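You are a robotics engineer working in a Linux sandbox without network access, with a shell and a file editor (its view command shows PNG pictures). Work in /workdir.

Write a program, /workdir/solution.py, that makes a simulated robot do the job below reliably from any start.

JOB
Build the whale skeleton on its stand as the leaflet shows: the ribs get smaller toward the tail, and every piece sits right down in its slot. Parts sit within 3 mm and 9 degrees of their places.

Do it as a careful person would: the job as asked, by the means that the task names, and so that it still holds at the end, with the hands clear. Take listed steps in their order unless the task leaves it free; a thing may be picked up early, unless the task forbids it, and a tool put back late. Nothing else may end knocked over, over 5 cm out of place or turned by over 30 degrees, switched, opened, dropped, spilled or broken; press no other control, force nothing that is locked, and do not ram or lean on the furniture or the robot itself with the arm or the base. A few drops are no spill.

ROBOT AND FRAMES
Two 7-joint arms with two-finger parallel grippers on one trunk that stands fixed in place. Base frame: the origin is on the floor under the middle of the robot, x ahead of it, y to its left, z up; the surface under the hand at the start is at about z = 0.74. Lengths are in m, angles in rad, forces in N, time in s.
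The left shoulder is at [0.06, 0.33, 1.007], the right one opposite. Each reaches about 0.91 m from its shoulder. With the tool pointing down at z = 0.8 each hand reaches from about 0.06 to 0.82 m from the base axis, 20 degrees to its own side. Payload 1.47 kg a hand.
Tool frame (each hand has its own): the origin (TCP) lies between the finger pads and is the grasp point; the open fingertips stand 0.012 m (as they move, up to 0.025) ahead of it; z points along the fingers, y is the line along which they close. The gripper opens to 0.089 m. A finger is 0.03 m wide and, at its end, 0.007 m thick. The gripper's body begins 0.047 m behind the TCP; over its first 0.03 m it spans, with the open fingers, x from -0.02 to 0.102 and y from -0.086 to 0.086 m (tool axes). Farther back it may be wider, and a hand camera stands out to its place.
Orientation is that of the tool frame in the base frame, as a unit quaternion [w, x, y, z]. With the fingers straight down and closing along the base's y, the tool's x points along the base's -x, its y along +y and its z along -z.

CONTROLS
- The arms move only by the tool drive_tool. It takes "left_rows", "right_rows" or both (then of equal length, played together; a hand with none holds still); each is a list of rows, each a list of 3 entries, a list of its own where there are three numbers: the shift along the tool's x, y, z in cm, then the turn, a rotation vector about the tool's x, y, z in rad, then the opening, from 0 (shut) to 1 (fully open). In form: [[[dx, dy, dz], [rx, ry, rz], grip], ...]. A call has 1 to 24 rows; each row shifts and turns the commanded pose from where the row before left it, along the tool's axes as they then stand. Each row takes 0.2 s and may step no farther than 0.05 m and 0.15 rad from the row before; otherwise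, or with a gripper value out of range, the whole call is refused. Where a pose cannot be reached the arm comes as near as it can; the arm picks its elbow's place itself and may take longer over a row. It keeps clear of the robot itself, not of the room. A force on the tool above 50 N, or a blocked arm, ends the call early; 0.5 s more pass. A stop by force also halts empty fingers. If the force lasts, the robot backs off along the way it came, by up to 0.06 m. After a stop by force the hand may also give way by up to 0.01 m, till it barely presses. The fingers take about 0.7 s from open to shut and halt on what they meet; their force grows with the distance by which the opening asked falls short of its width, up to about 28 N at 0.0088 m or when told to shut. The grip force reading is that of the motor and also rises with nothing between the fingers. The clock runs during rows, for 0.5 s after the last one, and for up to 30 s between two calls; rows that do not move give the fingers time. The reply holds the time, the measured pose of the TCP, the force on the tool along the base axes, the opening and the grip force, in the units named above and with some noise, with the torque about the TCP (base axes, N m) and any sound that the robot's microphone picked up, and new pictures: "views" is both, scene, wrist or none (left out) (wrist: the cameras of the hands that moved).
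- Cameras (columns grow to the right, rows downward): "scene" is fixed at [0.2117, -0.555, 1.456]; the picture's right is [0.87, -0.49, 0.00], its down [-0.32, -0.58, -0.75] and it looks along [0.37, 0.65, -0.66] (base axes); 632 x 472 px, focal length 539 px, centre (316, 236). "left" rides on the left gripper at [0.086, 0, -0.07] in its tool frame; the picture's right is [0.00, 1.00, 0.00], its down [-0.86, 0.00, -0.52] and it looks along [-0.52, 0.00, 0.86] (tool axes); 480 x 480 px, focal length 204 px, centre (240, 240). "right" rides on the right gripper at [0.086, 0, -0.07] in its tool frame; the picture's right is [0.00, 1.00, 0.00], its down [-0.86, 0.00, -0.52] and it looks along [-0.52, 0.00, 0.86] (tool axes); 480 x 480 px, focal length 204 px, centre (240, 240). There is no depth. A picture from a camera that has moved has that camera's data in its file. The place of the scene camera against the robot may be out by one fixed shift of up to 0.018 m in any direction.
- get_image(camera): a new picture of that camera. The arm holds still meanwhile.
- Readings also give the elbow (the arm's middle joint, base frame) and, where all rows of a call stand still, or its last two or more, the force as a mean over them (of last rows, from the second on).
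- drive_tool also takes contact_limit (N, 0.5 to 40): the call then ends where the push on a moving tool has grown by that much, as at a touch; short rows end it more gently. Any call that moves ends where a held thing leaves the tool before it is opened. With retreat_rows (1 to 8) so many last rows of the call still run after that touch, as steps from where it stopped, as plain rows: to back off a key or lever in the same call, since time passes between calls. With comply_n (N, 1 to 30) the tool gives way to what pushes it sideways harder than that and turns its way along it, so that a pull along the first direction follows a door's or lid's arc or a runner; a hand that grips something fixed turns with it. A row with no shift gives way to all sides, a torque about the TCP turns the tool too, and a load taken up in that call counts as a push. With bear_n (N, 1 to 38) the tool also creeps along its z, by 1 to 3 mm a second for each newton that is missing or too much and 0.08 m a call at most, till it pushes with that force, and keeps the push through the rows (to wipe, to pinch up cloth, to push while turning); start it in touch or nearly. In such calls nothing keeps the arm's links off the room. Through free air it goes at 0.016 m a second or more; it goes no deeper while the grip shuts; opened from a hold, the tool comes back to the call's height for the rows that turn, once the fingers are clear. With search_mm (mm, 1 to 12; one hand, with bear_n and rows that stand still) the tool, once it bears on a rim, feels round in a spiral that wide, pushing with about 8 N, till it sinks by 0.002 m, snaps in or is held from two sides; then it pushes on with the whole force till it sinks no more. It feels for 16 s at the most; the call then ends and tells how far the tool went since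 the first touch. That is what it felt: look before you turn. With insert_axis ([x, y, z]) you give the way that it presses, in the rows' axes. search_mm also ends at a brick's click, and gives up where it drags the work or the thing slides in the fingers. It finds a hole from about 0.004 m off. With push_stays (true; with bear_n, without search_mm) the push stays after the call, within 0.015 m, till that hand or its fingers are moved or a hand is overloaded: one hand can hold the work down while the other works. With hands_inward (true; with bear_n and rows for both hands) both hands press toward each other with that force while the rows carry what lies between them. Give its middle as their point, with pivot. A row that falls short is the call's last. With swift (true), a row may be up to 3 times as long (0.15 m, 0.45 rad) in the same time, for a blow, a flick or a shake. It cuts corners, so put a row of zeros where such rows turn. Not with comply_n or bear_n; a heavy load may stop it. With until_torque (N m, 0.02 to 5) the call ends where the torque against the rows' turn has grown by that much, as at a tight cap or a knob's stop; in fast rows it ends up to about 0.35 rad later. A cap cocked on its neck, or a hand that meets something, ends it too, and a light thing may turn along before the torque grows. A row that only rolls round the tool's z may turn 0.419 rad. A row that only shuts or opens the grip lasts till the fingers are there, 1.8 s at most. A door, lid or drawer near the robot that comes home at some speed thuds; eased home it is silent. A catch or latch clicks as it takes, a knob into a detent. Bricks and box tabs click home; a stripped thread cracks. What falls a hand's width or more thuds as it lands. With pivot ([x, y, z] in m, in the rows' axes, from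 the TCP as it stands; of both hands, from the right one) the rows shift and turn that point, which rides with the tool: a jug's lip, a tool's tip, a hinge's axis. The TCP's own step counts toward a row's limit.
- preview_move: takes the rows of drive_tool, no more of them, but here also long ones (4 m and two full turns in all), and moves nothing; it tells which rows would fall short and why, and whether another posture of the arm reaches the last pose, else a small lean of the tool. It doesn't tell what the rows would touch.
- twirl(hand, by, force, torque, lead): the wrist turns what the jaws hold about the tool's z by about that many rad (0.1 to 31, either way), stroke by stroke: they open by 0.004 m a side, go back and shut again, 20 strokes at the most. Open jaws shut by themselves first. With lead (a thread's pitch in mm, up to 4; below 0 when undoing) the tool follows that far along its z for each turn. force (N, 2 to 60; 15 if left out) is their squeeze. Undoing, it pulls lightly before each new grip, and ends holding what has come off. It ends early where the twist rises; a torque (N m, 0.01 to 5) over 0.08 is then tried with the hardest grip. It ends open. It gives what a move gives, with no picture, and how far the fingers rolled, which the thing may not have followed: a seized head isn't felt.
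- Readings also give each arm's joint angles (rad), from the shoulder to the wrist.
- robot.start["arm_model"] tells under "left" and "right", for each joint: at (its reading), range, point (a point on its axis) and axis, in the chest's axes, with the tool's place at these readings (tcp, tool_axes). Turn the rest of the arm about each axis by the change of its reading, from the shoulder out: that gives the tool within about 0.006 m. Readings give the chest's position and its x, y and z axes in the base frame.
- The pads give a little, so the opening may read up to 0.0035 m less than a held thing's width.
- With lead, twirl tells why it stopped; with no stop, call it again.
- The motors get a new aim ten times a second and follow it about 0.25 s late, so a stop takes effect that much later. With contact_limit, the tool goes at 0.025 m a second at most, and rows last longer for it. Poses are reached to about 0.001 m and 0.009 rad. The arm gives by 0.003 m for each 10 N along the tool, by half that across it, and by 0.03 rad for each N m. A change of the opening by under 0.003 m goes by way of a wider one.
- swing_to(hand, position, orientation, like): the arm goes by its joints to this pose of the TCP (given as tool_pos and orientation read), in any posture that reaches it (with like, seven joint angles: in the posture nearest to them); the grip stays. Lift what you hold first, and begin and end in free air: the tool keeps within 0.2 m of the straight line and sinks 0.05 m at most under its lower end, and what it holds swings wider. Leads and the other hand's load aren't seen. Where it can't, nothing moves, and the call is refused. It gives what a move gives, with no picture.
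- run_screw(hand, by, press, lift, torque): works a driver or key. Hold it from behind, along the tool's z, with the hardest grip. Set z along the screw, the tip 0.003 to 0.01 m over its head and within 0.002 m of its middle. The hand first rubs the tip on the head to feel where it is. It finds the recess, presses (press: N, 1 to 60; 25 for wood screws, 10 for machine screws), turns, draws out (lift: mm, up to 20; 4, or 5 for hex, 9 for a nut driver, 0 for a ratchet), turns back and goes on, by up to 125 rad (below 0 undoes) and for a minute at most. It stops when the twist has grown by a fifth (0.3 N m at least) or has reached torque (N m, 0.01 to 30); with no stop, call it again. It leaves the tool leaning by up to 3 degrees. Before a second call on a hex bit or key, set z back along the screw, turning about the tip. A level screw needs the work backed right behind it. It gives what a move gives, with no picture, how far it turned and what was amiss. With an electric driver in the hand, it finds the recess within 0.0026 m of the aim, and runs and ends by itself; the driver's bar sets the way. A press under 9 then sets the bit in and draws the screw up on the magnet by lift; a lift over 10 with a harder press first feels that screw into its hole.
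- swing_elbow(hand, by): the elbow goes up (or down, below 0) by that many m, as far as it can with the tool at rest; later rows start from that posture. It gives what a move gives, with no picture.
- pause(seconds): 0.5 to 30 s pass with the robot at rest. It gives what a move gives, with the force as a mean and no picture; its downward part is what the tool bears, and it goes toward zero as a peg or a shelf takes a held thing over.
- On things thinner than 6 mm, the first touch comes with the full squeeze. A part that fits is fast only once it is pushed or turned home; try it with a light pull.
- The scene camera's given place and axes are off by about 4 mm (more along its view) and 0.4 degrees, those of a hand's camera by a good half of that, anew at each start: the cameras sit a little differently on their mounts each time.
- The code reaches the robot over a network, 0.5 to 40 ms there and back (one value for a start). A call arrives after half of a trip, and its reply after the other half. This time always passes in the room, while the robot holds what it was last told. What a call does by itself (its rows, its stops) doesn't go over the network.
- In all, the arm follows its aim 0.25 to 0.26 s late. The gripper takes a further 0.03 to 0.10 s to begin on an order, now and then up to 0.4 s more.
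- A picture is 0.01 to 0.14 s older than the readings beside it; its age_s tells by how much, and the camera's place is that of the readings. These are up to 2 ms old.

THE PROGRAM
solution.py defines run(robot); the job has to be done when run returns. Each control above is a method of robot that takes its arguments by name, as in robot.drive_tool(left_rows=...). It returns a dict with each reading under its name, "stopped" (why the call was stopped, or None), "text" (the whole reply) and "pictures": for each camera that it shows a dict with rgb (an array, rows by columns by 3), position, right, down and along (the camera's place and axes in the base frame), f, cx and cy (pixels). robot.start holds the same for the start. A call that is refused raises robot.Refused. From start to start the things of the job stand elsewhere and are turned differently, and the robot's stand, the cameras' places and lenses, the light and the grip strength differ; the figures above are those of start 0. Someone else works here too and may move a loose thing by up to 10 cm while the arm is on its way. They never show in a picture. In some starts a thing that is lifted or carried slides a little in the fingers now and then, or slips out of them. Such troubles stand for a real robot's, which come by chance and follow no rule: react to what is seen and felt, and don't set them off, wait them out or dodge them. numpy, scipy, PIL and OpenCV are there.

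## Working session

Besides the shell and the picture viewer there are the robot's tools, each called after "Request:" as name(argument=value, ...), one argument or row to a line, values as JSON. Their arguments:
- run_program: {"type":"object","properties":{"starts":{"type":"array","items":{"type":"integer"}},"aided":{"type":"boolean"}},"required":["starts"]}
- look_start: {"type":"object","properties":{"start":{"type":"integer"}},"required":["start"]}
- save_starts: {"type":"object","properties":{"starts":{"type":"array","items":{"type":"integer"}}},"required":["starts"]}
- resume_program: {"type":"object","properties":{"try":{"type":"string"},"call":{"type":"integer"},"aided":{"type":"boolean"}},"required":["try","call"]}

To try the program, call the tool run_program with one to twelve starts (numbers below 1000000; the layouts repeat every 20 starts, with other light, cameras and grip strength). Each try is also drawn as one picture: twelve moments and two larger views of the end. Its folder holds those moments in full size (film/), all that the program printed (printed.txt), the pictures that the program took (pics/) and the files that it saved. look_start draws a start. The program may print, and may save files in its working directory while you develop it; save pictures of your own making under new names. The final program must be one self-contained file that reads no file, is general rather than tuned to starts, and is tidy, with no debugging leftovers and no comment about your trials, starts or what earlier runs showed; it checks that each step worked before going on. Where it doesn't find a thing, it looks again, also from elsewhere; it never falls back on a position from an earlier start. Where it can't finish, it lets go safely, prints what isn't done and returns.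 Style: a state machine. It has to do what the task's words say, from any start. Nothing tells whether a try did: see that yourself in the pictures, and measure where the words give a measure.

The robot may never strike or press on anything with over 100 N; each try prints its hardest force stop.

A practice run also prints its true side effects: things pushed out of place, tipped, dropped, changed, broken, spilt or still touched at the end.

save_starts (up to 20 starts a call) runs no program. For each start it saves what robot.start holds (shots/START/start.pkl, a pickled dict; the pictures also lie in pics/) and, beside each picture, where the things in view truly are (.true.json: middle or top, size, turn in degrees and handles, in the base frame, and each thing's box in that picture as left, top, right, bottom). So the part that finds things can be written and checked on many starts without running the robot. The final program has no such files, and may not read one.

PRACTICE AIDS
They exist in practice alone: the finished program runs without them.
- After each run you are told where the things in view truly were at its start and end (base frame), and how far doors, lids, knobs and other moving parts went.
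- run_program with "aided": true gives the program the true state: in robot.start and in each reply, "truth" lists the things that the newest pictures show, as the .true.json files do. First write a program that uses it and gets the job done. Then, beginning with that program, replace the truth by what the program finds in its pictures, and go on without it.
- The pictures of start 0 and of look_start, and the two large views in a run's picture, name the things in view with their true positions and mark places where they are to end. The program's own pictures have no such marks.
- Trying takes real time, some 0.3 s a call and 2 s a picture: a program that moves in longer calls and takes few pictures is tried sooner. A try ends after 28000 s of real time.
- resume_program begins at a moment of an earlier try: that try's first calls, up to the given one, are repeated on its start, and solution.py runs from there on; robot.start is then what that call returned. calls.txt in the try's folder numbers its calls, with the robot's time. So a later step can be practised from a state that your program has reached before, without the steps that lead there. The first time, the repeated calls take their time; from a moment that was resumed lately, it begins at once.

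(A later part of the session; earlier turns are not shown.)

```bash
cd /workdir && cat src/a_head.py src/b_geom.py src/c_kit.py src/d_hand.py
```

```text
"""Builds the whale skeleton on its stand.

Lengths are in mm, angles in degrees unless a name says otherwise, and poses are 4 x 4 matrices.
"""
import collections
import contextlib
import functools
import itertools

import cv2
import numpy as np
from scipy import ndimage
from scipy.spatial import cKDTree
from scipy.spatial.transform import Rotation


# ---------------------------------------------------------------- poses

UP = np.array([0.0, 0.0, 1.0])


def frame(origin=(0, 0, 0), axes=np.eye(3)):
    pose = np.eye(4)
    pose[:3, :3] = axes
    pose[:3, 3] = origin
    return pose


def shift(x=0.0, y=0.0, z=0.0):
    return frame((x, y, z))


def turn(axis, degrees):
    return frame(axes=Rotation.from_euler(axis, degrees, degrees=True).as_matrix())


def invert(pose):
    return frame(-pose[:3, :3].T @ pose[:3, 3], pose[:3, :3].T)


def transform(pose, points):
    return points @ pose[:3, :3].T + pose[:3, 3]


def unit(vectors):
    return vectors / np.maximum(np.linalg.norm(vectors, axis=-1, keepdims=True), 1e-12)


def nudged(pose, step):
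    """The pose shifted by step[:3] and turned by step[3:] (rad) along its own axes."""
    return pose @ frame(step[:3], Rotation.from_rotvec(step[3:]).as_matrix())


def offset(start, end):
    """The step that nudges start to end."""
    relative = invert(start) @ end
    return np.r_[relative[:3, 3], Rotation.from_matrix(relative[:3, :3]).as_rotvec()]


def apart(start, end):
    """Distance and angle between two poses."""
    step = offset(start, end)
    return np.linalg.norm(step[:3]), np.degrees(np.linalg.norm(step[3:]))


def raised(pose, height):
    return shift(z=height) @ pose


def subdivide(poses, length, angle):
    """The poses after the first, with more in between so that no step exceeds length or angle."""
    steps = []
    for start, end in zip(poses, poses[1:]):
        distance, degrees = apart(start, end)
        count = max(1, int(np.ceil(max(distance / length, degrees / angle) - 1e-6)))
        steps += [nudged(start, offset(start, end) * k / count) for k in range(1, count + 1)]
    return steps


def pointing_down(position, yaw):
    """A tool pose with the fingers down and the camera toward the compass angle yaw."""
    return frame(position) @ turn('z', yaw) @ turn('x', 180)


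# ---------------------------------------------------------------- the kit

BASE_HEIGHT = 22.0
RAIL_HEIGHT = 10.0
LEG_PLACE = 63.0   # from the middle of the base
LEG_HEIGHT = 91.0  # from the top of the base to where the spine rests


def cross2(a, b):
    return a[..., 0] * b[..., 1] - a[..., 1] * b[..., 0]


def mirrored(half):
    return half + [(-x, y) for x, y in half[::-1] if x]


def rectangle(half_x, half_y, y=0.0):
    return [(-half_x, y - half_y), (half_x, y - half_y), (half_x, y + half_y), (-half_x, y + half_y)]


class Plate:
    """An outline in the x-y plane, with holes, drawn out along z."""

    def __init__(self, loops, bottom=-2.5, top=2.5):
        self.bottom, self.top = bottom, top
        loops = [np.array(loop, float) for loop in loops]
        loops = [loop if (cross2(loop, np.roll(loop, -1, 0)).sum() > 0) == (k == 0) else loop[::-1]
                 for k, loop in enumerate(loops)]
        self.loops = loops
        self.starts = np.vstack(loops)
        self.ends = np.vstack([np.roll(loop, -1, 0) for loop in loops])
        self.before = np.vstack([np.roll(loop, 1, 0) for loop in loops])

    def edges(self):
        """Start and end of each edge, and the outward normals of the two faces that meet there."""
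        def at(points, z):
            return np.c_[points, np.full(len(points), z)]

        side = np.cross(unit(at(self.ends - self.starts, 0)), UP)
        previous = np.cross(unit(at(self.starts - self.before, 0)), UP)
        up = np.tile(UP, (len(side), 1))
        return np.hstack([
            [at(self.starts, self.top), at(self.ends, self.top), up, side],
            [at(self.starts, self.bottom), at(self.ends, self.bottom), -up, side],
            [at(self.starts, self.bottom), at(self.starts, self.top), side, previous]])

    def covers(self, points):
        """Whether x-y points lie on the plate."""
        start, along = self.starts, self.ends - self.starts
        x, y = points[:, :1], points[:, 1:2]
        straddles = (start[:, 1] > y) != (self.ends[:, 1] > y)
        ahead = (along[:, 0] * (y - start[:, 1]) - (x - start[:, 0]) * along[:, 1]) * along[:, 1] > 0
        return (straddles & ahead).sum(axis=1) % 2 == 1

    def blocks(self, points, eye):
        """Whether the plate lies between the points and the eye."""
        sight = eye - points
        sight[:, 2] = np.where(np.abs(sight[:, 2]) < 1e-6, 1e-6, sight[:, 2])
        enter, leave = np.sort((np.array([[self.bottom], [self.top]]) - points[:, 2]) / sight[:, 2], axis=0)
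        enter, leave = np.maximum(enter, 0.4 / np.linalg.norm(sight, axis=1)), np.minimum(leave, 1)
        first = points[:, :2] + enter[:, None] * sight[:, :2]
        run = (leave - enter)[:, None] * sight[:, :2]
        near = ((leave > enter) & (np.minimum(first, first + run) < self.starts.max(axis=0)).all(axis=1)
                & (np.maximum(first, first + run) > self.starts.min(axis=0)).all(axis=1))
        first, run, along = first[near], run[near][:, None], self.ends - self.starts
        to_edge = self.starts - first[:, None]
        divisor = cross2(run, along) + 1e-12
        on_run, on_edge = cross2(to_edge, along) / divisor, cross2(to_edge, run) / divisor
        crosses = ((on_run > 0) & (on_run < 1) & (on_edge >= 0) & (on_edge <= 1)).any(axis=1)
        near[near] = crosses | self.covers(first)
        return near

    def rim(self, spacing):
        """Points along the outline, and the outward normals there."""
        along = self.ends - self.starts
        counts = np.ceil(np.linalg.norm(along, axis=1) / spacing).astype(int)
        edge = np.repeat(np.arange(len(along)), counts)
        share = np.concatenate([np.arange(count) / count for count in counts])
        return self.starts[edge] + share[:, None] * along[edge], unit(along[edge, ::-1] * [1, -1])

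    def inside(self, spacing):
        low, high = self.starts.min(axis=0) + spacing / 2, self.starts.max(axis=0)
        grid = np.mgrid[low[0]:high[0]:spacing, low[1]:high[1]:spacing].reshape(2, -1).T
        return grid[self.covers(grid)]

    def surface(self):
        outline = np.vstack([self.rim(3.0)[0], self.inside(5.0)])
        return np.vstack([np.c_[outline, np.full(len(outline), z)] for z in (self.bottom, self.top)])


class Hold:
    """Two opposite faces to pinch: a rectangle in the x-z plane of a frame whose y is the closing line.

    The frame's z is the way that the fingers best come from; aside is the best place for the
    rectangle's middle along the pads, toward the camera.
    """

    def __init__(self, middle, closing, approach, width, half_size, aside=0.0, cost=0.0):
        closing, approach = unit(np.array(closing, float)), np.array(approach, float)
        self.frame = frame(middle, np.array([np.cross(closing, approach), closing, approach]).T)
        self.width, self.aside, self.cost = width, aside, cost
        x, z = half_size
        self.patch = np.mgrid[0.5 - x:x, 0:1, 0.5 - z:z].reshape(3, -1).T


class Ledge:
    """A rim on which a piece can catch on its way in.

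    It has a height over the seat, and the piece passes it within some play along one of its own axes.
    """

    def __init__(self, height, axis, play):
        self.height = height
        counts = range(int(1.7 / play / 1.1) + 1)
        self.tries = [shift(**{axis: 1.1 * play * count}) for count in sorted({*counts, *(-c for c in counts)}, key=abs)]


class Kind:
    """One shape of piece. All are cut from 5 mm sheet; z is across the sheet."""

    def __init__(self, name, plates, holds=(), ledges=(), reversible=True, colour='wood'):
        self.name, self.plates, self.holds, self.ledges, self.colour = name, plates, holds, ledges, colour
        self.depth = max((ledge.height for ledge in ledges), default=0)
        self.twins = [np.eye(4), turn('y', 180)] if reversible else [np.eye(4)]
        self.edges = np.hstack([plate.edges() for plate in plates])
        self.surface = np.vstack([plate.surface() for plate in plates])
        self.middle = np.append(plates[0].inside(1.0).mean(axis=0), 0)
        self.radius = np.linalg.norm(self.surface - self.middle, axis=1).max()


def cross_piece(name, wing, tab):
    """A piece that straddles the spine; its origin is the top of its notch."""
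    half = [(2.8, 0), (2.8, -11.5), (4, -14), (9, -14)] + wing + [(6, 9), (6, tab - 4), (3, tab)]
    hold = Hold((0, (tab + 7) / 2, 0), (1, 0, 0), (0, -1, 0), 12, (2.5, (tab - 15) / 2), aside=8)
    return Kind(name, [Plate([mirrored(half)])], [hold], [Ledge(24, 'x', 1.5), Ledge(10, 'z', 1.5)])


def notch_place(number):
    """Where the floor of one of the spine's notches is, counted from the head."""
    along = 90 - 18 * number
    return along, back_height(along) - 10


def back_height(along):
    return 29.8 - 14 * (along / 126) ** 2


def spine_outline():
    """x runs toward the head from midway between the legs, y up from the underside."""
    outline = [(-185.5, -1), (-185.5, -7.4), (-175.3, -15), (-125, -15), (-72, 0)]
    for x in (-LEG_PLACE, LEG_PLACE):
        outline += [(x + dx, y) for dx, y in mirrored([(4, 0), (2.8, 2.4), (2.8, 8)])[::-1]]
    outline += [(72.5, 0), (120, -15), (175, -15), (194.5, -5.5), (194.5, -1)]
    outline += [(143 + dx, y) for dx, y in mirrored([(25, -1), (25, 9.2), (23.2, 11), (10, 11), (10, 21.2), (8.2, 23)])]
    outline += [(106, -1), (101, back_height(101))]
    for number in range(13):
        x, floor = notch_place(number)
        front, rear = back_height(x + 4), back_height(x - 4)
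        outline += [(x + 4, front), (x + 2.8, front - 2.4), (x + 2.8, floor),
                    (x - 2.8, floor), (x - 2.8, rear - 2.4), (x - 4, rear)]
    outline += [(-135, back_height(-135)), (-142.3, -1)]
    return outline + [(-164 + dx, y) for dx, y in mirrored([(8, -1), (8, 6.2), (6.2, 8)])]


BASE = Kind('base', [Plate([rectangle(50, 140), rectangle(12.3, 2.8, LEG_PLACE), rectangle(12.3, 2.8, -LEG_PLACE)],
                           -BASE_HEIGHT, 0)], colour='stained')
LEG = Kind('leg', [Plate([mirrored([(10.8, -12), (12, -10.8), (12, 0), (20, 0), (20, 4), (10, 37), (10, 103),
                                    (4, 103), (2.8, 100.6), (2.8, 91)])])],
           [Hold((0, 87, 0), (0, 0, 1), (0, -1, 0), 5, (10, 14)),
            Hold((0, 87, 0), (1, 0, 0), (0, -1, 0), 20, (2.5, 14), cost=1)], [Ledge(12, 'z', 0.3)], colour='black')
SPINE = Kind('spine', [Plate([spine_outline()])],
             [Hold((x, 15, 0), (0, 0, 1), (0, -1, 0), 5, (16, 11), cost=abs(x - 6) / 40) for x in (6, -24, 36)]
             + [Hold((0, 15, 0), (0, 1, 0), (0, 0, z), 29.8, (14, 2.5), cost=1) for z in (1, -1)],
             [Ledge(20, 'z', 1.5), Ledge(8, 'x', 1.5)], reversible=False)
LARGE_RIB = cross_piece('large rib', [(10.3, -0.4), (18.9, -0.9), (28.4, -14), (31, -37), (24.8, -66), (31, -66),
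                                      (37, -37.3), (34.1, -11.6), (22.1, 5), (8, 6)], 30)
MEDIUM_RIB = cross_piece('medium rib', [(10.2, -0.4), (15.2, -0.8), (22.8, -9.3), (25, -27), (20, -50), (26, -50),
                                        (31, -27.3), (28.5, -6.8), (18.3, 5), (8, 6)], 30)
SMALL_RIB = cross_piece('small rib', [(10.2, -0.4), (11.6, -1), (17.4, -5.4), (19, -17), (15.2, -34), (21.3, -34),
                                      (25, -17.5), (23, -1.3), (14.8, 5.1), (8, 6)], 30)
FLIPPERS = cross_piece('flipper piece', [(9.7, -7.2), (22, -10), (36, -30), (60, -50), (74, -50), (50, -16),
                                         (26, 2), (8, 5.6)], 26)
WIDE_BONE = cross_piece('wide tail bone', [(9.8, -6.2), (22, -4), (22, 1), (9.8, 3.1)], 32)
NARROW_BONE = cross_piece('narrow tail bone', [(9.8, -5), (12, -4), (12, 1), (10.6, 1.4)], 24)
FLUKE = Kind('fluke', [Plate([mirrored([(8, 18), (24, 8), (43, -12), (50, -28), (28, -20), (8, -20), (0, -14)]),
                              rectangle(2.8, 8.3)])],
             [Hold((side * 14.4, -4.8, 0), (side * 0.6, 0.8, 0), (0, 0, z), 32, (2.5, 2.5))
              for side in (1, -1) for z in (1, -1)], [Ledge(9, 'x', 0.7)])
JAW_WINDOW = [(8, 44), (17, 30), (22, 6), (21, -22), (8, -22)]
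JAW = Kind('jaw', [Plate([mirrored([(0, 62), (11, 56), (22, 36), (28, 8), (28, -18), (21, -34)]),
                          rectangle(2.8, 25.3), JAW_WINDOW, [(-x, y) for x, y in JAW_WINDOW]])],
           [Hold((0, -5, 0), (1, 0, 0), (0, 0, z), 56, (13, 2.5), aside=-4) for z in (1, -1)],
           [Ledge(24, 'x', 0.7), Ledge(12, 'x', 0.7)])
SKULL = Kind('skull', [Plate([mirrored([(0, 62), (7, 56), (16, 26), (19, 0), (27, -6), (27, -20), (12, -30)]),
                              rectangle(2.8, 10.3)]),
                       Plate([mirrored([(0, 28), (10, 14), (16, -12), (10, -28)]), rectangle(2.8, 10.3)], 2.5, 7.5)],
             [Hold((0, -13, 0), (1, 0, 0), (0, 0, -1), 54, (7, 2.5))], [Ledge(12, 'x', 0.7)], reversible=False)
FLAT_KINDS = (FLUKE, JAW, SKULL)

# The base's frame has its origin in the middle of the top, with y toward the whale's head.
ACROSS = turn('x', 90)
ALONG = turn('z', 90) @ ACROSS


class Step:
    """A piece to set: its kind, and its seat in the base's frame."""

    def __init__(self, name, kind, seat):
        self.name, self.kind, self.seat = name, kind, seat
        self.on_spine = kind not in (LEG, SPINE)
        # 1 at the head and -1 at the tail where a push tips the spine over a leg, else 0
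        self.overhang = np.sign(seat[1, 3]) * (self.on_spine and abs(seat[1, 3]) > LEG_PLACE)


def leaflet_steps():
    spine = shift(z=LEG_HEIGHT - 8)

    def in_notch(kind, number):
        return Step(f'{kind.name} in notch {number + 1}', kind, spine @ shift(0, *notch_place(number)) @ ACROSS)

    def on_post(kind, along, height):
        return Step(kind.name, kind, spine @ shift(0, along, height + 2.5))

    ribs = [LARGE_RIB] * 3 + [MEDIUM_RIB] * 2 + [SMALL_RIB] * 2
    bones = [WIDE_BONE] * 3 + [NARROW_BONE] * 2
    return ([Step('front leg', LEG, shift(y=LEG_PLACE) @ ACROSS), Step('rear leg', LEG, shift(y=-LEG_PLACE) @ ACROSS),
             Step('spine', SPINE, spine @ ALONG)]
            + [in_notch(kind, number) for number, kind in enumerate(ribs, 1)] + [in_notch(FLIPPERS, 0)]
            + [in_notch(kind, number) for number, kind in enumerate(bones, 8)]
            + [on_post(FLUKE, -164, -1), on_post(JAW, 143, -1), on_post(SKULL, 143, 11)])


class Piece:
    """A thing on the mat, with its pose in the robot's frame as last seen."""

    def __init__(self, kind, pose):
        self.kind, self.pose = kind, pose
        self.step = None  # the step whose seat it sits in

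    @property
    def middle(self):
        return transform(self.pose, self.kind.middle)

    @property
    def surface(self):
        return transform(self.pose, self.kind.surface)


def rails_of(piece):
    """The two rails that a piece stands between."""
    low, high = piece.kind.surface.min(axis=0), piece.kind.surface.max(axis=0)
    strip = [rectangle(max(-low[0], high[0]) + 30, RAIL_HEIGHT / 2, low[1] + RAIL_HEIGHT / 2)]
    return Piece(Kind('rails', [Plate(strip, 3, 9), Plate(strip, -9, -3)], colour='mat'), piece.pose)

# ---------------------------------------------------------------- the hand's shape

CAMERA = frame((86, 0, -70), np.array([(0, 1, 0), (-0.8557, 0, -0.5174), (-0.5174, 0, 0.8557)]).T)
PAD_HALF_WIDTH = 16.0


def fingertip(opening):
    """How far the fingertips stand ahead of the tool's origin."""
    return -25.2 + np.sqrt(50 ** 2 - (opening / 2 - 11) ** 2)


def hand_boxes(inner, outer=None):
    """Low and high corners of boxes round the hand, as the fingers move between two openings."""
    outer = inner if outer is None else outer
    tip = fingertip(np.clip(22, inner, outer))
    near, far = inner / 2, outer / 2
    finger = [(-12.5, near, -17, 12.5, far + 7, tip), (-15, near, -17, 15, far + 7, tip - 1.2),
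              (-16, near, -17, 16, far + 7, tip - 3), (-9, near, -17, 9, far + 13, tip - 9),
              (-15, near, -30, 15, far + 24, -17), (-15, near, -45, 15, min(far + 38, 86), -30),
              (-15, near, -85, 15, min(far + 50, 86), -45)]
    other = [(x0, -y1, z0, x1, -y0, z1) for x0, y0, z0, x1, y1, z1 in finger]
    body = [(-39, -57, -190, 39, 57, -41), (-58, -18, -115, -33, 18, -72), (33, -17, -130, 106, 17, -63),
            (-70, -70, -300, 70, 70, -190)]
    return np.array(finger + other + body, float).reshape(-1, 2, 3)


def box_corners(boxes):
    picks = np.array(list(itertools.product((0, 1), repeat=3)))
    return boxes[:, picks, np.arange(3)]


def lowest_point(tool, boxes):
    return transform(tool, box_corners(boxes))[..., 2].min()


def free_advance(tool, boxes, points, margin):
    """How far the hand can go on along its z before it comes within margin of a point."""
    local = transform(invert(tool), points)
    local = local[(np.abs(local[:, :2]) < 110).all(axis=1) & (local[:, 2] < 80)][:, None]
    within = ((local[..., :2] > boxes[:, 0, :2] - margin) & (local[..., :2] < boxes[:, 1, :2] + margin)).all(axis=2)
    within &= local[..., 2] > boxes[:, 0, 2]
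    return (local[..., 2] - boxes[:, 1, 2] - margin)[within].min(initial=50.0)


def hand_touches(tool, boxes, points, margin):
    local = transform(invert(tool), points)
    local = local[(np.abs(local[:, :2]) < 110 + margin).all(axis=1) & (local[:, 2] < 26 + margin)][:, None]
    return ((local > boxes[:, 0] - margin) & (local < boxes[:, 1] + margin)).all(axis=2).any()
```

```bash
cd /workdir && cat src/e_arm.py src/f_plan.py
```

```text
# ---------------------------------------------------------------- arms

class Chain:
    """The kinematics of one arm, for many postures at once."""

    ELBOW_STRAIGHT = 0.47  # rad; the controller stretches the arm no farther
    JOINT_MARGIN = 0.08

    def __init__(self, start, side):
        model = start['arm_model'][side]
        self.chest = frame(np.array(start['chest position']) * 1000, np.array(start['chest axes']).T)
        self.rest = np.array(model['at'])
        self.points = np.array(model['point']) * 1000
        self.axes = unit(np.array(model['axis']))
        self.tool = frame(np.array(model['tcp']) * 1000, np.array(model['tool_axes']).T)
        self.low, self.high = (np.array(model['range']) + [self.JOINT_MARGIN, -self.JOINT_MARGIN]).T
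        self.low[3] = self.ELBOW_STRAIGHT
        self.shoulder = transform(self.chest, self.points[0])

    def forward(self, postures):
        """Tool poses, and a point and the direction of each joint's axis."""
        count = len(postures)
        link = np.tile(self.chest, (count, 1, 1))
        points, axes = np.empty((2, count, 7, 3))
        for k, (point, axis) in enumerate(zip(self.points, self.axes)):
            points[:, k] = link[:, :3, :3] @ point + link[:, :3, 3]
            axes[:, k] = link[:, :3, :3] @ axis
            angle = (postures[:, k] - self.rest[k])[:, None, None]
            cross = np.cross(np.eye(3), axis)
            joint = np.tile(np.eye(4), (count, 1, 1))
            joint[:, :3, :3] += np.sin(angle) * cross + (1 - np.cos(angle)) * (cross @ cross)
            joint[:, :3, 3] = point - joint[:, :3, :3] @ point
            link = link @ joint
        return link @ self.tool, points, axes

    def solve(self, poses):
        """Elbow-up postures for the poses, and which of them are reached."""
        poses = np.asarray(poses)
        wrist = poses[:, :3, 3] - 200 * poses[:, :3, 2] - self.shoulder
        postures = np.tile([0, 0.3, 0, 1.7, 0, 1.1, 0], (len(poses), 1))
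        postures[:, 0] = np.arctan2(wrist[:, 1], wrist[:, 0]) * np.sign(self.axes[0, 2])
        for count in range(30):
            tool, points, axes = self.forward(postures)
            twist = Rotation.from_matrix(poses[:, :3, :3] @ tool[:, :3, :3].swapaxes(1, 2)).as_rotvec()
            if count == 0:
                postures[:, 6] = np.sum(twist * axes[:, 6], axis=1)
                continue
            error = np.c_[(poses[:, :3, 3] - tool[:, :3, 3]) / 300, twist, -0.05 * postures[:, 2] * (count < 24)]
            if count > 8 and np.abs(error[:, :6]).max() < 2e-4:
                break
            jacobian = np.zeros((len(poses), 7, 7))
            jacobian[:, :3] = np.cross(axes, tool[:, None, :3, 3] - points).swapaxes(1, 2) / 300
            jacobian[:, 3:6] = axes.swapaxes(1, 2)
            jacobian[:, 6, 2] = 0.05
            normal = jacobian.swapaxes(1, 2) @ jacobian + 2e-4 * np.eye(7)
            step = np.linalg.solve(normal, jacobian.swapaxes(1, 2) @ error[..., None])[..., 0]
            postures += step / np.maximum(1, np.abs(step).max(axis=1, keepdims=True) / 0.4)
            postures[:, 6] = (postures[:, 6] + np.pi) % (2 * np.pi) - np.pi
            postures[:, :6] = np.clip(postures[:, :6], self.low[:6], self.high[:6])
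        reached = (np.abs(error[:, :6]).max(axis=1) < 2e-3) & (np.abs(postures[:, 6]) < self.high[6])
        return postures, reached

    def can_follow(self, poses):
        """Whether the arm goes through all poses without a change of posture."""
        postures, reached = self.solve(poses)
        return reached.all() and np.abs(np.diff(postures, axis=0)).max(initial=0) < 1.0


class Setback(Exception):
    """A step did not work; the machine goes on in the state named."""

    def __init__(self, state, reason):
        super().__init__(reason)
        self.state = state


class Blocked(Setback):
    def __init__(self, reason):
        super().__init__('blocked', reason)


class Arm:
    """One arm with its gripper and camera."""

    FULL_OPENING = 89.0
    MAX_ROWS = 24

    def __init__(self, robot, side):
        self.robot, self.side = robot, side
        self.sign = 1 if side == 'left' else -1
        self.chain = Chain(robot.start, side)
        self.home = pointing_down((350, self.sign * 530, 1060), 0)
        self.mount = np.zeros(7)  # the camera's shift, turn and change of focal length
        self.mat_tone = None      # how the camera shows the mat
        self.grasp = None         # how it holds a piece
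        self.read(robot.start)
        self.aim = self.pose
        self.opening = self.FULL_OPENING

    def read(self, reply):
        w, x, y, z = reply[self.side + '_orientation']
        axes = Rotation.from_quat([x, y, z, w]).as_matrix()
        self.pose = frame(np.array(reply[self.side + '_tool_pos']) * 1000, axes)
        self.width = reply[self.side + '_gripper_width'] * 1000
        self.posture = np.array(reply[self.side + '_joint angles'])

    def look(self):
        return View(self, self.robot.get_image(camera=self.side)['pictures'][self.side])

    def drive(self, poses, **options):
        """One call with a row for each pose. Tells whether it ended at a touch."""
        steps = [offset(start, end) for start, end in zip([self.aim] + poses, poses)]
        rows = [[(step[:3] / 10).tolist(), step[3:].tolist(), self.opening / self.FULL_OPENING] for step in steps]
        reply = self.robot.drive_tool(**{self.side + '_rows': rows}, **options)
        self.read(reply)
        stopped = reply['stopped'] or ''
        short = 'out of reach' in reply['text'] or max(apart(poses[-1], self.pose)) > 6
        if stopped:
            line = [self.aim] + subdivide([self.aim] + poses, 0.3, 0.5)
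            self.aim = min(line, key=lambda pose: sum(apart(pose, self.pose)))
        else:
            self.aim = poses[-1]
        if max(apart(self.aim, self.pose)) > 3 and (stopped or short):
            self.aim = self.pose
        if self.grasp and ('left the tool' in stopped or self.width < self.grasp.width - 4):
            raise Setback('dropped', 'the piece left the fingers')
        if 'as much as was asked' in stopped:
            return True
        if stopped or short:
            raise Blocked(stopped or 'the arm fell short')
        return False

    def follow(self, poses, step=25, **options):
        """Goes through the poses in straight lines, by at most step a row. Tells whether it ended at a touch."""
        rows = subdivide([self.aim] + list(poses) + [poses[-1]], step, 7.5)
        return any(self.drive(rows[first:first + self.MAX_ROWS], **options) for first in range(0, len(rows), self.MAX_ROWS))

    def steer(self, goal, point=(0, 0, 0), step=2, **options):
        """A short move that brings a point of the tool's frame to where it is at the goal.

        About half of the arm's present error outlasts a short move, and all of its slant; both are allowed for.
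        """
        error = (self.pose - self.aim)[:3] @ np.append(point, 0.5)
        return self.follow([frame(-error) @ goal], step, **options)

    def settle(self, goal, point, step=3, **options):
        """Steers until the point is right over or under its place. Tells whether it ended at a touch."""
        for _ in range(4):
            touched = self.steer(goal, point, step, **options)
            if touched or np.linalg.norm((transform(self.pose, point) - transform(goal, point))[:2]) < 0.8:
                break
        return touched

    def raise_elbow(self):
        with contextlib.suppress(self.robot.Refused):
            self.read(self.robot.swing_elbow(hand=self.side, by=0.3))

    def set_opening(self, opening):
        self.opening = float(np.clip(opening, 0, self.FULL_OPENING))
        self.drive([self.aim])

    def swing(self, pose):
        """Goes by the joints to the elbow-up posture for the pose. Tells whether the controller found a way."""
        x, y, z, w = Rotation.from_matrix(pose[:3, :3]).as_quat()
        posture = self.chain.solve([pose])[0][0]
        try:
            reply = self.robot.swing_to(hand=self.side, position=(pose[:3, 3] / 1000).tolist(),
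                                        orientation=[w, x, y, z], like=posture.tolist())
        except self.robot.Refused:
            return False
        self.read(reply)
        if reply['stopped'] or max(apart(pose, self.pose)) > 8:
            self.aim = self.pose
            raise Blocked(reply['stopped'] or 'the swing fell short')
        self.aim = pose
        return True


# ---------------------------------------------------------------- room to move

MARGIN = 9.0  # round a hand on its way, and round what it holds


class Space:
    """What the hands must keep clear of: points on things, a floor over the mat, and whatever stands round the mat."""

    def __init__(self, mat, points, floor):
        self.mat, self.points, self.floor = mat, points, floor
        self.top = max(floor, points[:, 2].max())
        self.tree = cKDTree(points)
        self.open_side = unit(transform(invert(mat.pose), np.zeros(3))[:2])

    def strays(self, points):
        """Whether a point leaves a funnel that opens upward from the mat, except toward the robot."""
        local = transform(invert(self.mat.pose), points)
        beyond = np.abs(local[:, :2]) - self.mat.half_size - 50 - 0.45 * local[:, 2:]
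        return ((beyond > 0) & (np.sign(local[:, :2]) * self.open_side < 0.7)).any()

    def fits(self, tool, boxes, margin, held=None):
        """Whether there is room for the hand, and for the points of what it holds."""
        corners = transform(tool, box_corners(boxes).reshape(-1, 3))
        if corners[:, 2].min() < self.floor + margin or self.strays(corners):
            return False
        if held is not None:
            points, gap = transform(tool, held), max(margin, 3)
            if points[:, 2].min() < self.floor + gap or self.tree.query(points, distance_upper_bound=gap)[0].min() < gap:
                return False
        return not hand_touches(tool, boxes, self.points, margin)

    def lets_rise(self, start, way, boxes, held=None):
        """Whether a way up from a tight place is free; the farther it leaves the plumb line, the more room it needs."""
        return all(self.fits(pose, boxes, min(MARGIN, 1 + np.linalg.norm((pose - start)[:2, 3]) / 2), held) for pose in way)

    def free_advance(self, tool, boxes, margin):
        to_floor = (lowest_point(tool, boxes) - self.floor - 0.8) / max(-tool[2, 2], 0.05)
        return min(to_floor, free_advance(tool, boxes, self.points, margin))


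def lean(tool):
    return np.degrees(np.arccos(np.clip(-tool[2, 2], -1, 1)))


def lean_and_yaw(tool):
    """Splits a tool's orientation into a yaw about the vertical and a lean (rotation vector) after it."""
    leaning = unit(np.cross(-UP, tool[:3, 2])) * np.radians(lean(tool))
    upright = Rotation.from_rotvec(-leaning).as_matrix() @ tool[:3, :3]
    return leaning, np.degrees(np.arctan2(upright[1, 0], upright[0, 0]))


def crossing(start, end, long_way):
    """Poses on the straight line between two, with the yaw going the short or the long way round."""
    (first_lean, first_yaw), (last_lean, last_yaw) = lean_and_yaw(start), lean_and_yaw(end)
    swing = (last_yaw - first_yaw + 180) % 360 - 180
    swing -= long_way * np.copysign(360, swing)
    line = end[:3, 3] - start[:3, 3]
    count = 2 + int(max(np.linalg.norm(line) / 20, abs(swing) / 7, np.linalg.norm(last_lean - first_lean) / 0.1))
    return [frame(start[:3, 3] + share * line,
                  Rotation.from_rotvec(first_lean + share * (last_lean - first_lean)).as_matrix())
            @ pointing_down((0, 0, 0), first_yaw + share * swing) for share in np.linspace(0, 1, count)]


def drawn_up(chain, pose, rise, inward):
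    """The pose raised, and drawn toward the shoulder so that the arm still reaches it."""
    toward_shoulder = unit((chain.shoulder - pose[:3, 3]) * (1 - UP))
    return frame(rise * UP + inward * min(1, rise / 60) * toward_shoulder) @ pose


def find_route(space, chain, start, end, boxes, held=None):
    """The lowest free way from start to end, as up, across and down; None if there is none."""
    def is_free(poses):
        return all(space.fits(pose, boxes, MARGIN, held) for pose in poses)

    for inward, extra in itertools.product((0, 45, 100), (0, 15, 30, 50, 75, 105, 140, 180)):
        first, last = (drawn_up(chain, pose, max(start[2, 3], end[2, 3]) + extra - pose[2, 3], inward) for pose in (start, end))
        up, down = subdivide([start, first], 10, 5), subdivide([end, last], 10, 5)[::-1]
        if not (is_free([first, last]) and space.lets_rise(start, up, boxes, held) and space.lets_rise(end, down, boxes, held)):
            continue
        for long_way in (False, True):
            across = crossing(first, last, long_way)
            if chain.can_follow([start] + up + across + down + [end]):
                if is_free(across):
                    return [first] * 2 * (len(up) > 1) + across + [last] * 2 * (len(down) > 1) + [end]
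                break
    return None


def find_climb(space, chain, pose, boxes):
    """The lowest pose over this one from which a swing is safe; None if the way up is not free."""
    rise = space.top + 60 - lowest_point(pose, boxes)
    if rise <= 0:
        return pose
    for inward in (0, 45, 100, 160):
        way = subdivide([pose, drawn_up(chain, pose, rise, inward)], 12, 5)
        if chain.can_follow(way) and space.lets_rise(pose, way, boxes):
            return way[-1]
    return None


def travel(space, arm, goal):
    """Brings the hand to the goal and tells whether there was a way.

    An empty hand makes long moves by a swing, which also brings a drifted elbow back up.
    """
    def by_rows():
        route = find_route(space, arm.chain, arm.aim, goal, boxes, arm.grasp and arm.grasp.held())
        if route:
            arm.follow(route, 22 if arm.grasp else 35)
        return bool(route)

    def by_swing():
        first, last = (find_climb(space, arm.chain, pose, boxes) for pose in (arm.aim, goal))
        if first is None or last is None:
            return False
        if first is not arm.aim:
            arm.follow([first], 35)
        if not arm.swing(last):
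            return False
        arm.follow([goal], 30)
        return True

    if arm.grasp:
        boxes = hand_boxes(arm.width)
        return by_rows()
    boxes = hand_boxes(*sorted((arm.width, arm.opening)))
    distance, degrees = apart(arm.aim, goal)
    gentle = distance < 300 and degrees < 50 and np.abs(arm.chain.solve([goal])[0][0] - arm.posture)[[2, 4, 6]].max() < 0.9
    if gentle and abs(arm.posture[2]) < 0.35:
        return by_rows() or by_swing()
    return by_swing() or by_rows()


# ---------------------------------------------------------------- grasps

HOVER = 50.0  # back along the fingers, before a grasp
ABOVE = 12.0  # over the first possible touch, before a piece goes in
DROP = 2.5    # over its seat, where a piece is let go
EASE = 6.0    # how much wider than the piece the fingers open to let go


class Grasp:
    """A way to take a piece and to set it down: the tool's pose in the piece's frame, and the piece's goal."""

    def __init__(self, piece, width, opening, tool, goal, cost):
        self.piece, self.width, self.opening, self.tool, self.goal, self.cost = piece, width, opening, tool, goal, cost
        self.arm = None

    @property
    def take(self):
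        return self.piece.pose @ self.tool

    @property
    def put(self):
        return self.goal @ self.tool

    @property
    def origin(self):
        """The piece's origin in the tool's frame."""
        return invert(self.tool)[:3, 3]

    def held(self):
        """Points of the piece in the tool's frame."""
        return transform(invert(self.tool), self.piece.kind.surface)

    def lifted(self, space):
        """The tool's pose once the piece is clear of what it rested on; None if it does not come clear."""
        poses = (raised(self.take, height) for height in range(20, 70, 8))
        return next((pose for pose in poses if space.fits(pose, hand_boxes(self.width), 3, self.held())), None)


def list_grasps(space, piece, goals):
    """All grasps that have room both where the piece is and at one of the goals."""
    grasps = []
    leans = (0, 15, -15, 30, -30, 45, -45, 60, -60, 75, -75, 90, -90)
    for hold, degrees, half_turn in itertools.product(piece.kind.holds, leans, (0, 180)):
        turned = hold.frame @ turn('y', degrees) @ turn('z', half_turn)
        if lean(piece.pose @ turned) > 70:
            continue
        patch = transform(invert(turned) @ hold.frame, hold.patch)
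        squeezed = hand_boxes(hold.width + 1.5)
        releasing = hand_boxes(hold.width, hold.width + EASE)
        for aside, play in itertools.product(hold.aside + np.arange(-20, 13, 4), (14, 7)):
            tool = turned @ shift(-aside, 0, -fingertip(hold.width))
            on_pads = np.abs(patch[:, 0] + aside) < PAD_HALF_WIDTH - 1
            if on_pads.sum() < 14:
                continue
            opening = hold.width + play
            advance = min(patch[:, 2].max() + (6 if piece.kind in FLAT_KINDS else 0.5),
                          free_advance(tool, squeezed[:14], piece.kind.surface, 0.1) + 1.0,
                          free_advance(tool, squeezed[14:], piece.kind.surface, 2.0),
                          space.free_advance(piece.pose @ tool, hand_boxes(hold.width, opening), 1.5))
            for goal in goals:
                if lean(goal @ tool) > 95:
                    continue
                reach = min(advance, space.free_advance(raised(goal @ tool, DROP), releasing, 1.0))
                area = np.sum(on_pads & (patch[:, 2] < reach))
                if area < 14 or reach < patch[:, 2].min() + 2.5:
                    continue
                cost = (hold.cost + np.log(len(patch) / area) + abs(aside - hold.aside) / 20 + (14 - play) / 20
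                        + (lean(piece.pose @ tool) / 50) ** 2 + (lean(goal @ tool) / 50) ** 2
                        + 0.05 * max(0, patch[:, 2].max() + 6 - reach))
                grasps.append(Grasp(piece, hold.width, opening, tool @ shift(z=reach), goal, cost))
    return grasps


def choose_grasp(space, arms, grasps):
    """The best of the grasps with which one arm can fetch the piece and bring it to its goal; None if there is none."""
    options = []
    for arm in arms if grasps else ():
        stations = np.array([[grasp.take, grasp.put, grasp.take @ shift(z=-HOVER),
                              raised(grasp.put, grasp.piece.kind.depth + 25)] for grasp in grasps])
        postures, reached = arm.chain.solve(stations.reshape(-1, 4, 4))
        postures = postures.reshape(-1, 4, 7)
        across = (-arm.sign * stations[..., 1, 3]).max(axis=1)
        roll = np.abs(postures[:, 0, 6] - postures[:, 1, 6])
        strain = (0.1 * roll + 0.4 * np.maximum(0, roll - 2) + 0.3 * np.maximum(0, 1.0 - postures[..., 3]).sum(axis=1)
                  + np.maximum(0, across - 100) / 400)
        options += [(grasps[k].cost + strain[k], k, arm)
                    for k in np.flatnonzero(reached.reshape(-1, 4).all(axis=1) & (across < 290))]
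    for _, k, arm in sorted(options, key=lambda option: option[0])[:30]:
        grasp = grasps[k]
        depth, releasing = grasp.piece.kind.depth, hand_boxes(grasp.width, grasp.width + EASE)
        lifted = grasp.lifted(space)
        if (lifted is not None
                and find_climb(space, arm.chain, grasp.take @ shift(z=-HOVER), hand_boxes(grasp.opening)) is not None
                and all(space.fits(raised(grasp.put, height), releasing, 0.5) for height in np.arange(DROP, depth + 30, 8))
                and find_route(space, arm.chain, lifted, raised(grasp.put, depth + ABOVE), hand_boxes(grasp.width), grasp.held())):
            grasp.arm = arm
            return grasp
    return None


# ---------------------------------------------------------------- places to look from

CLEAR_SIGHT = np.array([-0.326, 0.0, 0.945])  # tool axes; the middle of what the fingers leave of the picture


def list_lookouts(space, arm, eye, target, pitches):
    """The best few tool poses that have the camera at eye and the target well in sight."""
    sight = unit(target - eye)
    poses = [pointing_down(eye, yaw) @ turn('y', pitch) @ shift(*-CAMERA[:3, 3])
             for yaw in range(0, 360, 15) for pitch in pitches]
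    postures, reached = arm.chain.solve(poses)
    aside = np.degrees(np.arccos(np.clip([sight @ pose[:3, :3] @ CLEAR_SIGHT for pose in poses], -1, 1)))
    costs = ((aside / 15) ** 2 + (np.array([lean(pose) for pose in poses]) / 20) ** 2
             + 0.25 * np.abs(postures[:, 6] - arm.posture[6]) + np.maximum(0, np.abs(postures[:, 6]) - 2.7))
    usable = (poses[k] for k in np.argsort(costs) if reached[k] and aside[k] < 28 and arm.sign * poses[k][1, 3] > -290
              and space.fits(poses[k], hand_boxes(arm.width), 10, arm.grasp and arm.grasp.held()))
    return itertools.islice(usable, 3)


def look_from(space, arm, eye, target, pitches=(0, -15, 15, -30, 30)):
    """A list with the view from eye, or from as near to it as the arm comes; empty if it comes nowhere near."""
    for rise, inward in ((0, 0), (0, 45), (40, 45), (0, 100)):
        nearer = eye + rise * UP + inward * unit((arm.chain.shoulder - eye) * (1 - UP))
        if any(travel(space, arm, pose) for pose in list_lookouts(space, arm, nearer, target, pitches)):
            return [arm.look()]
    return []
```

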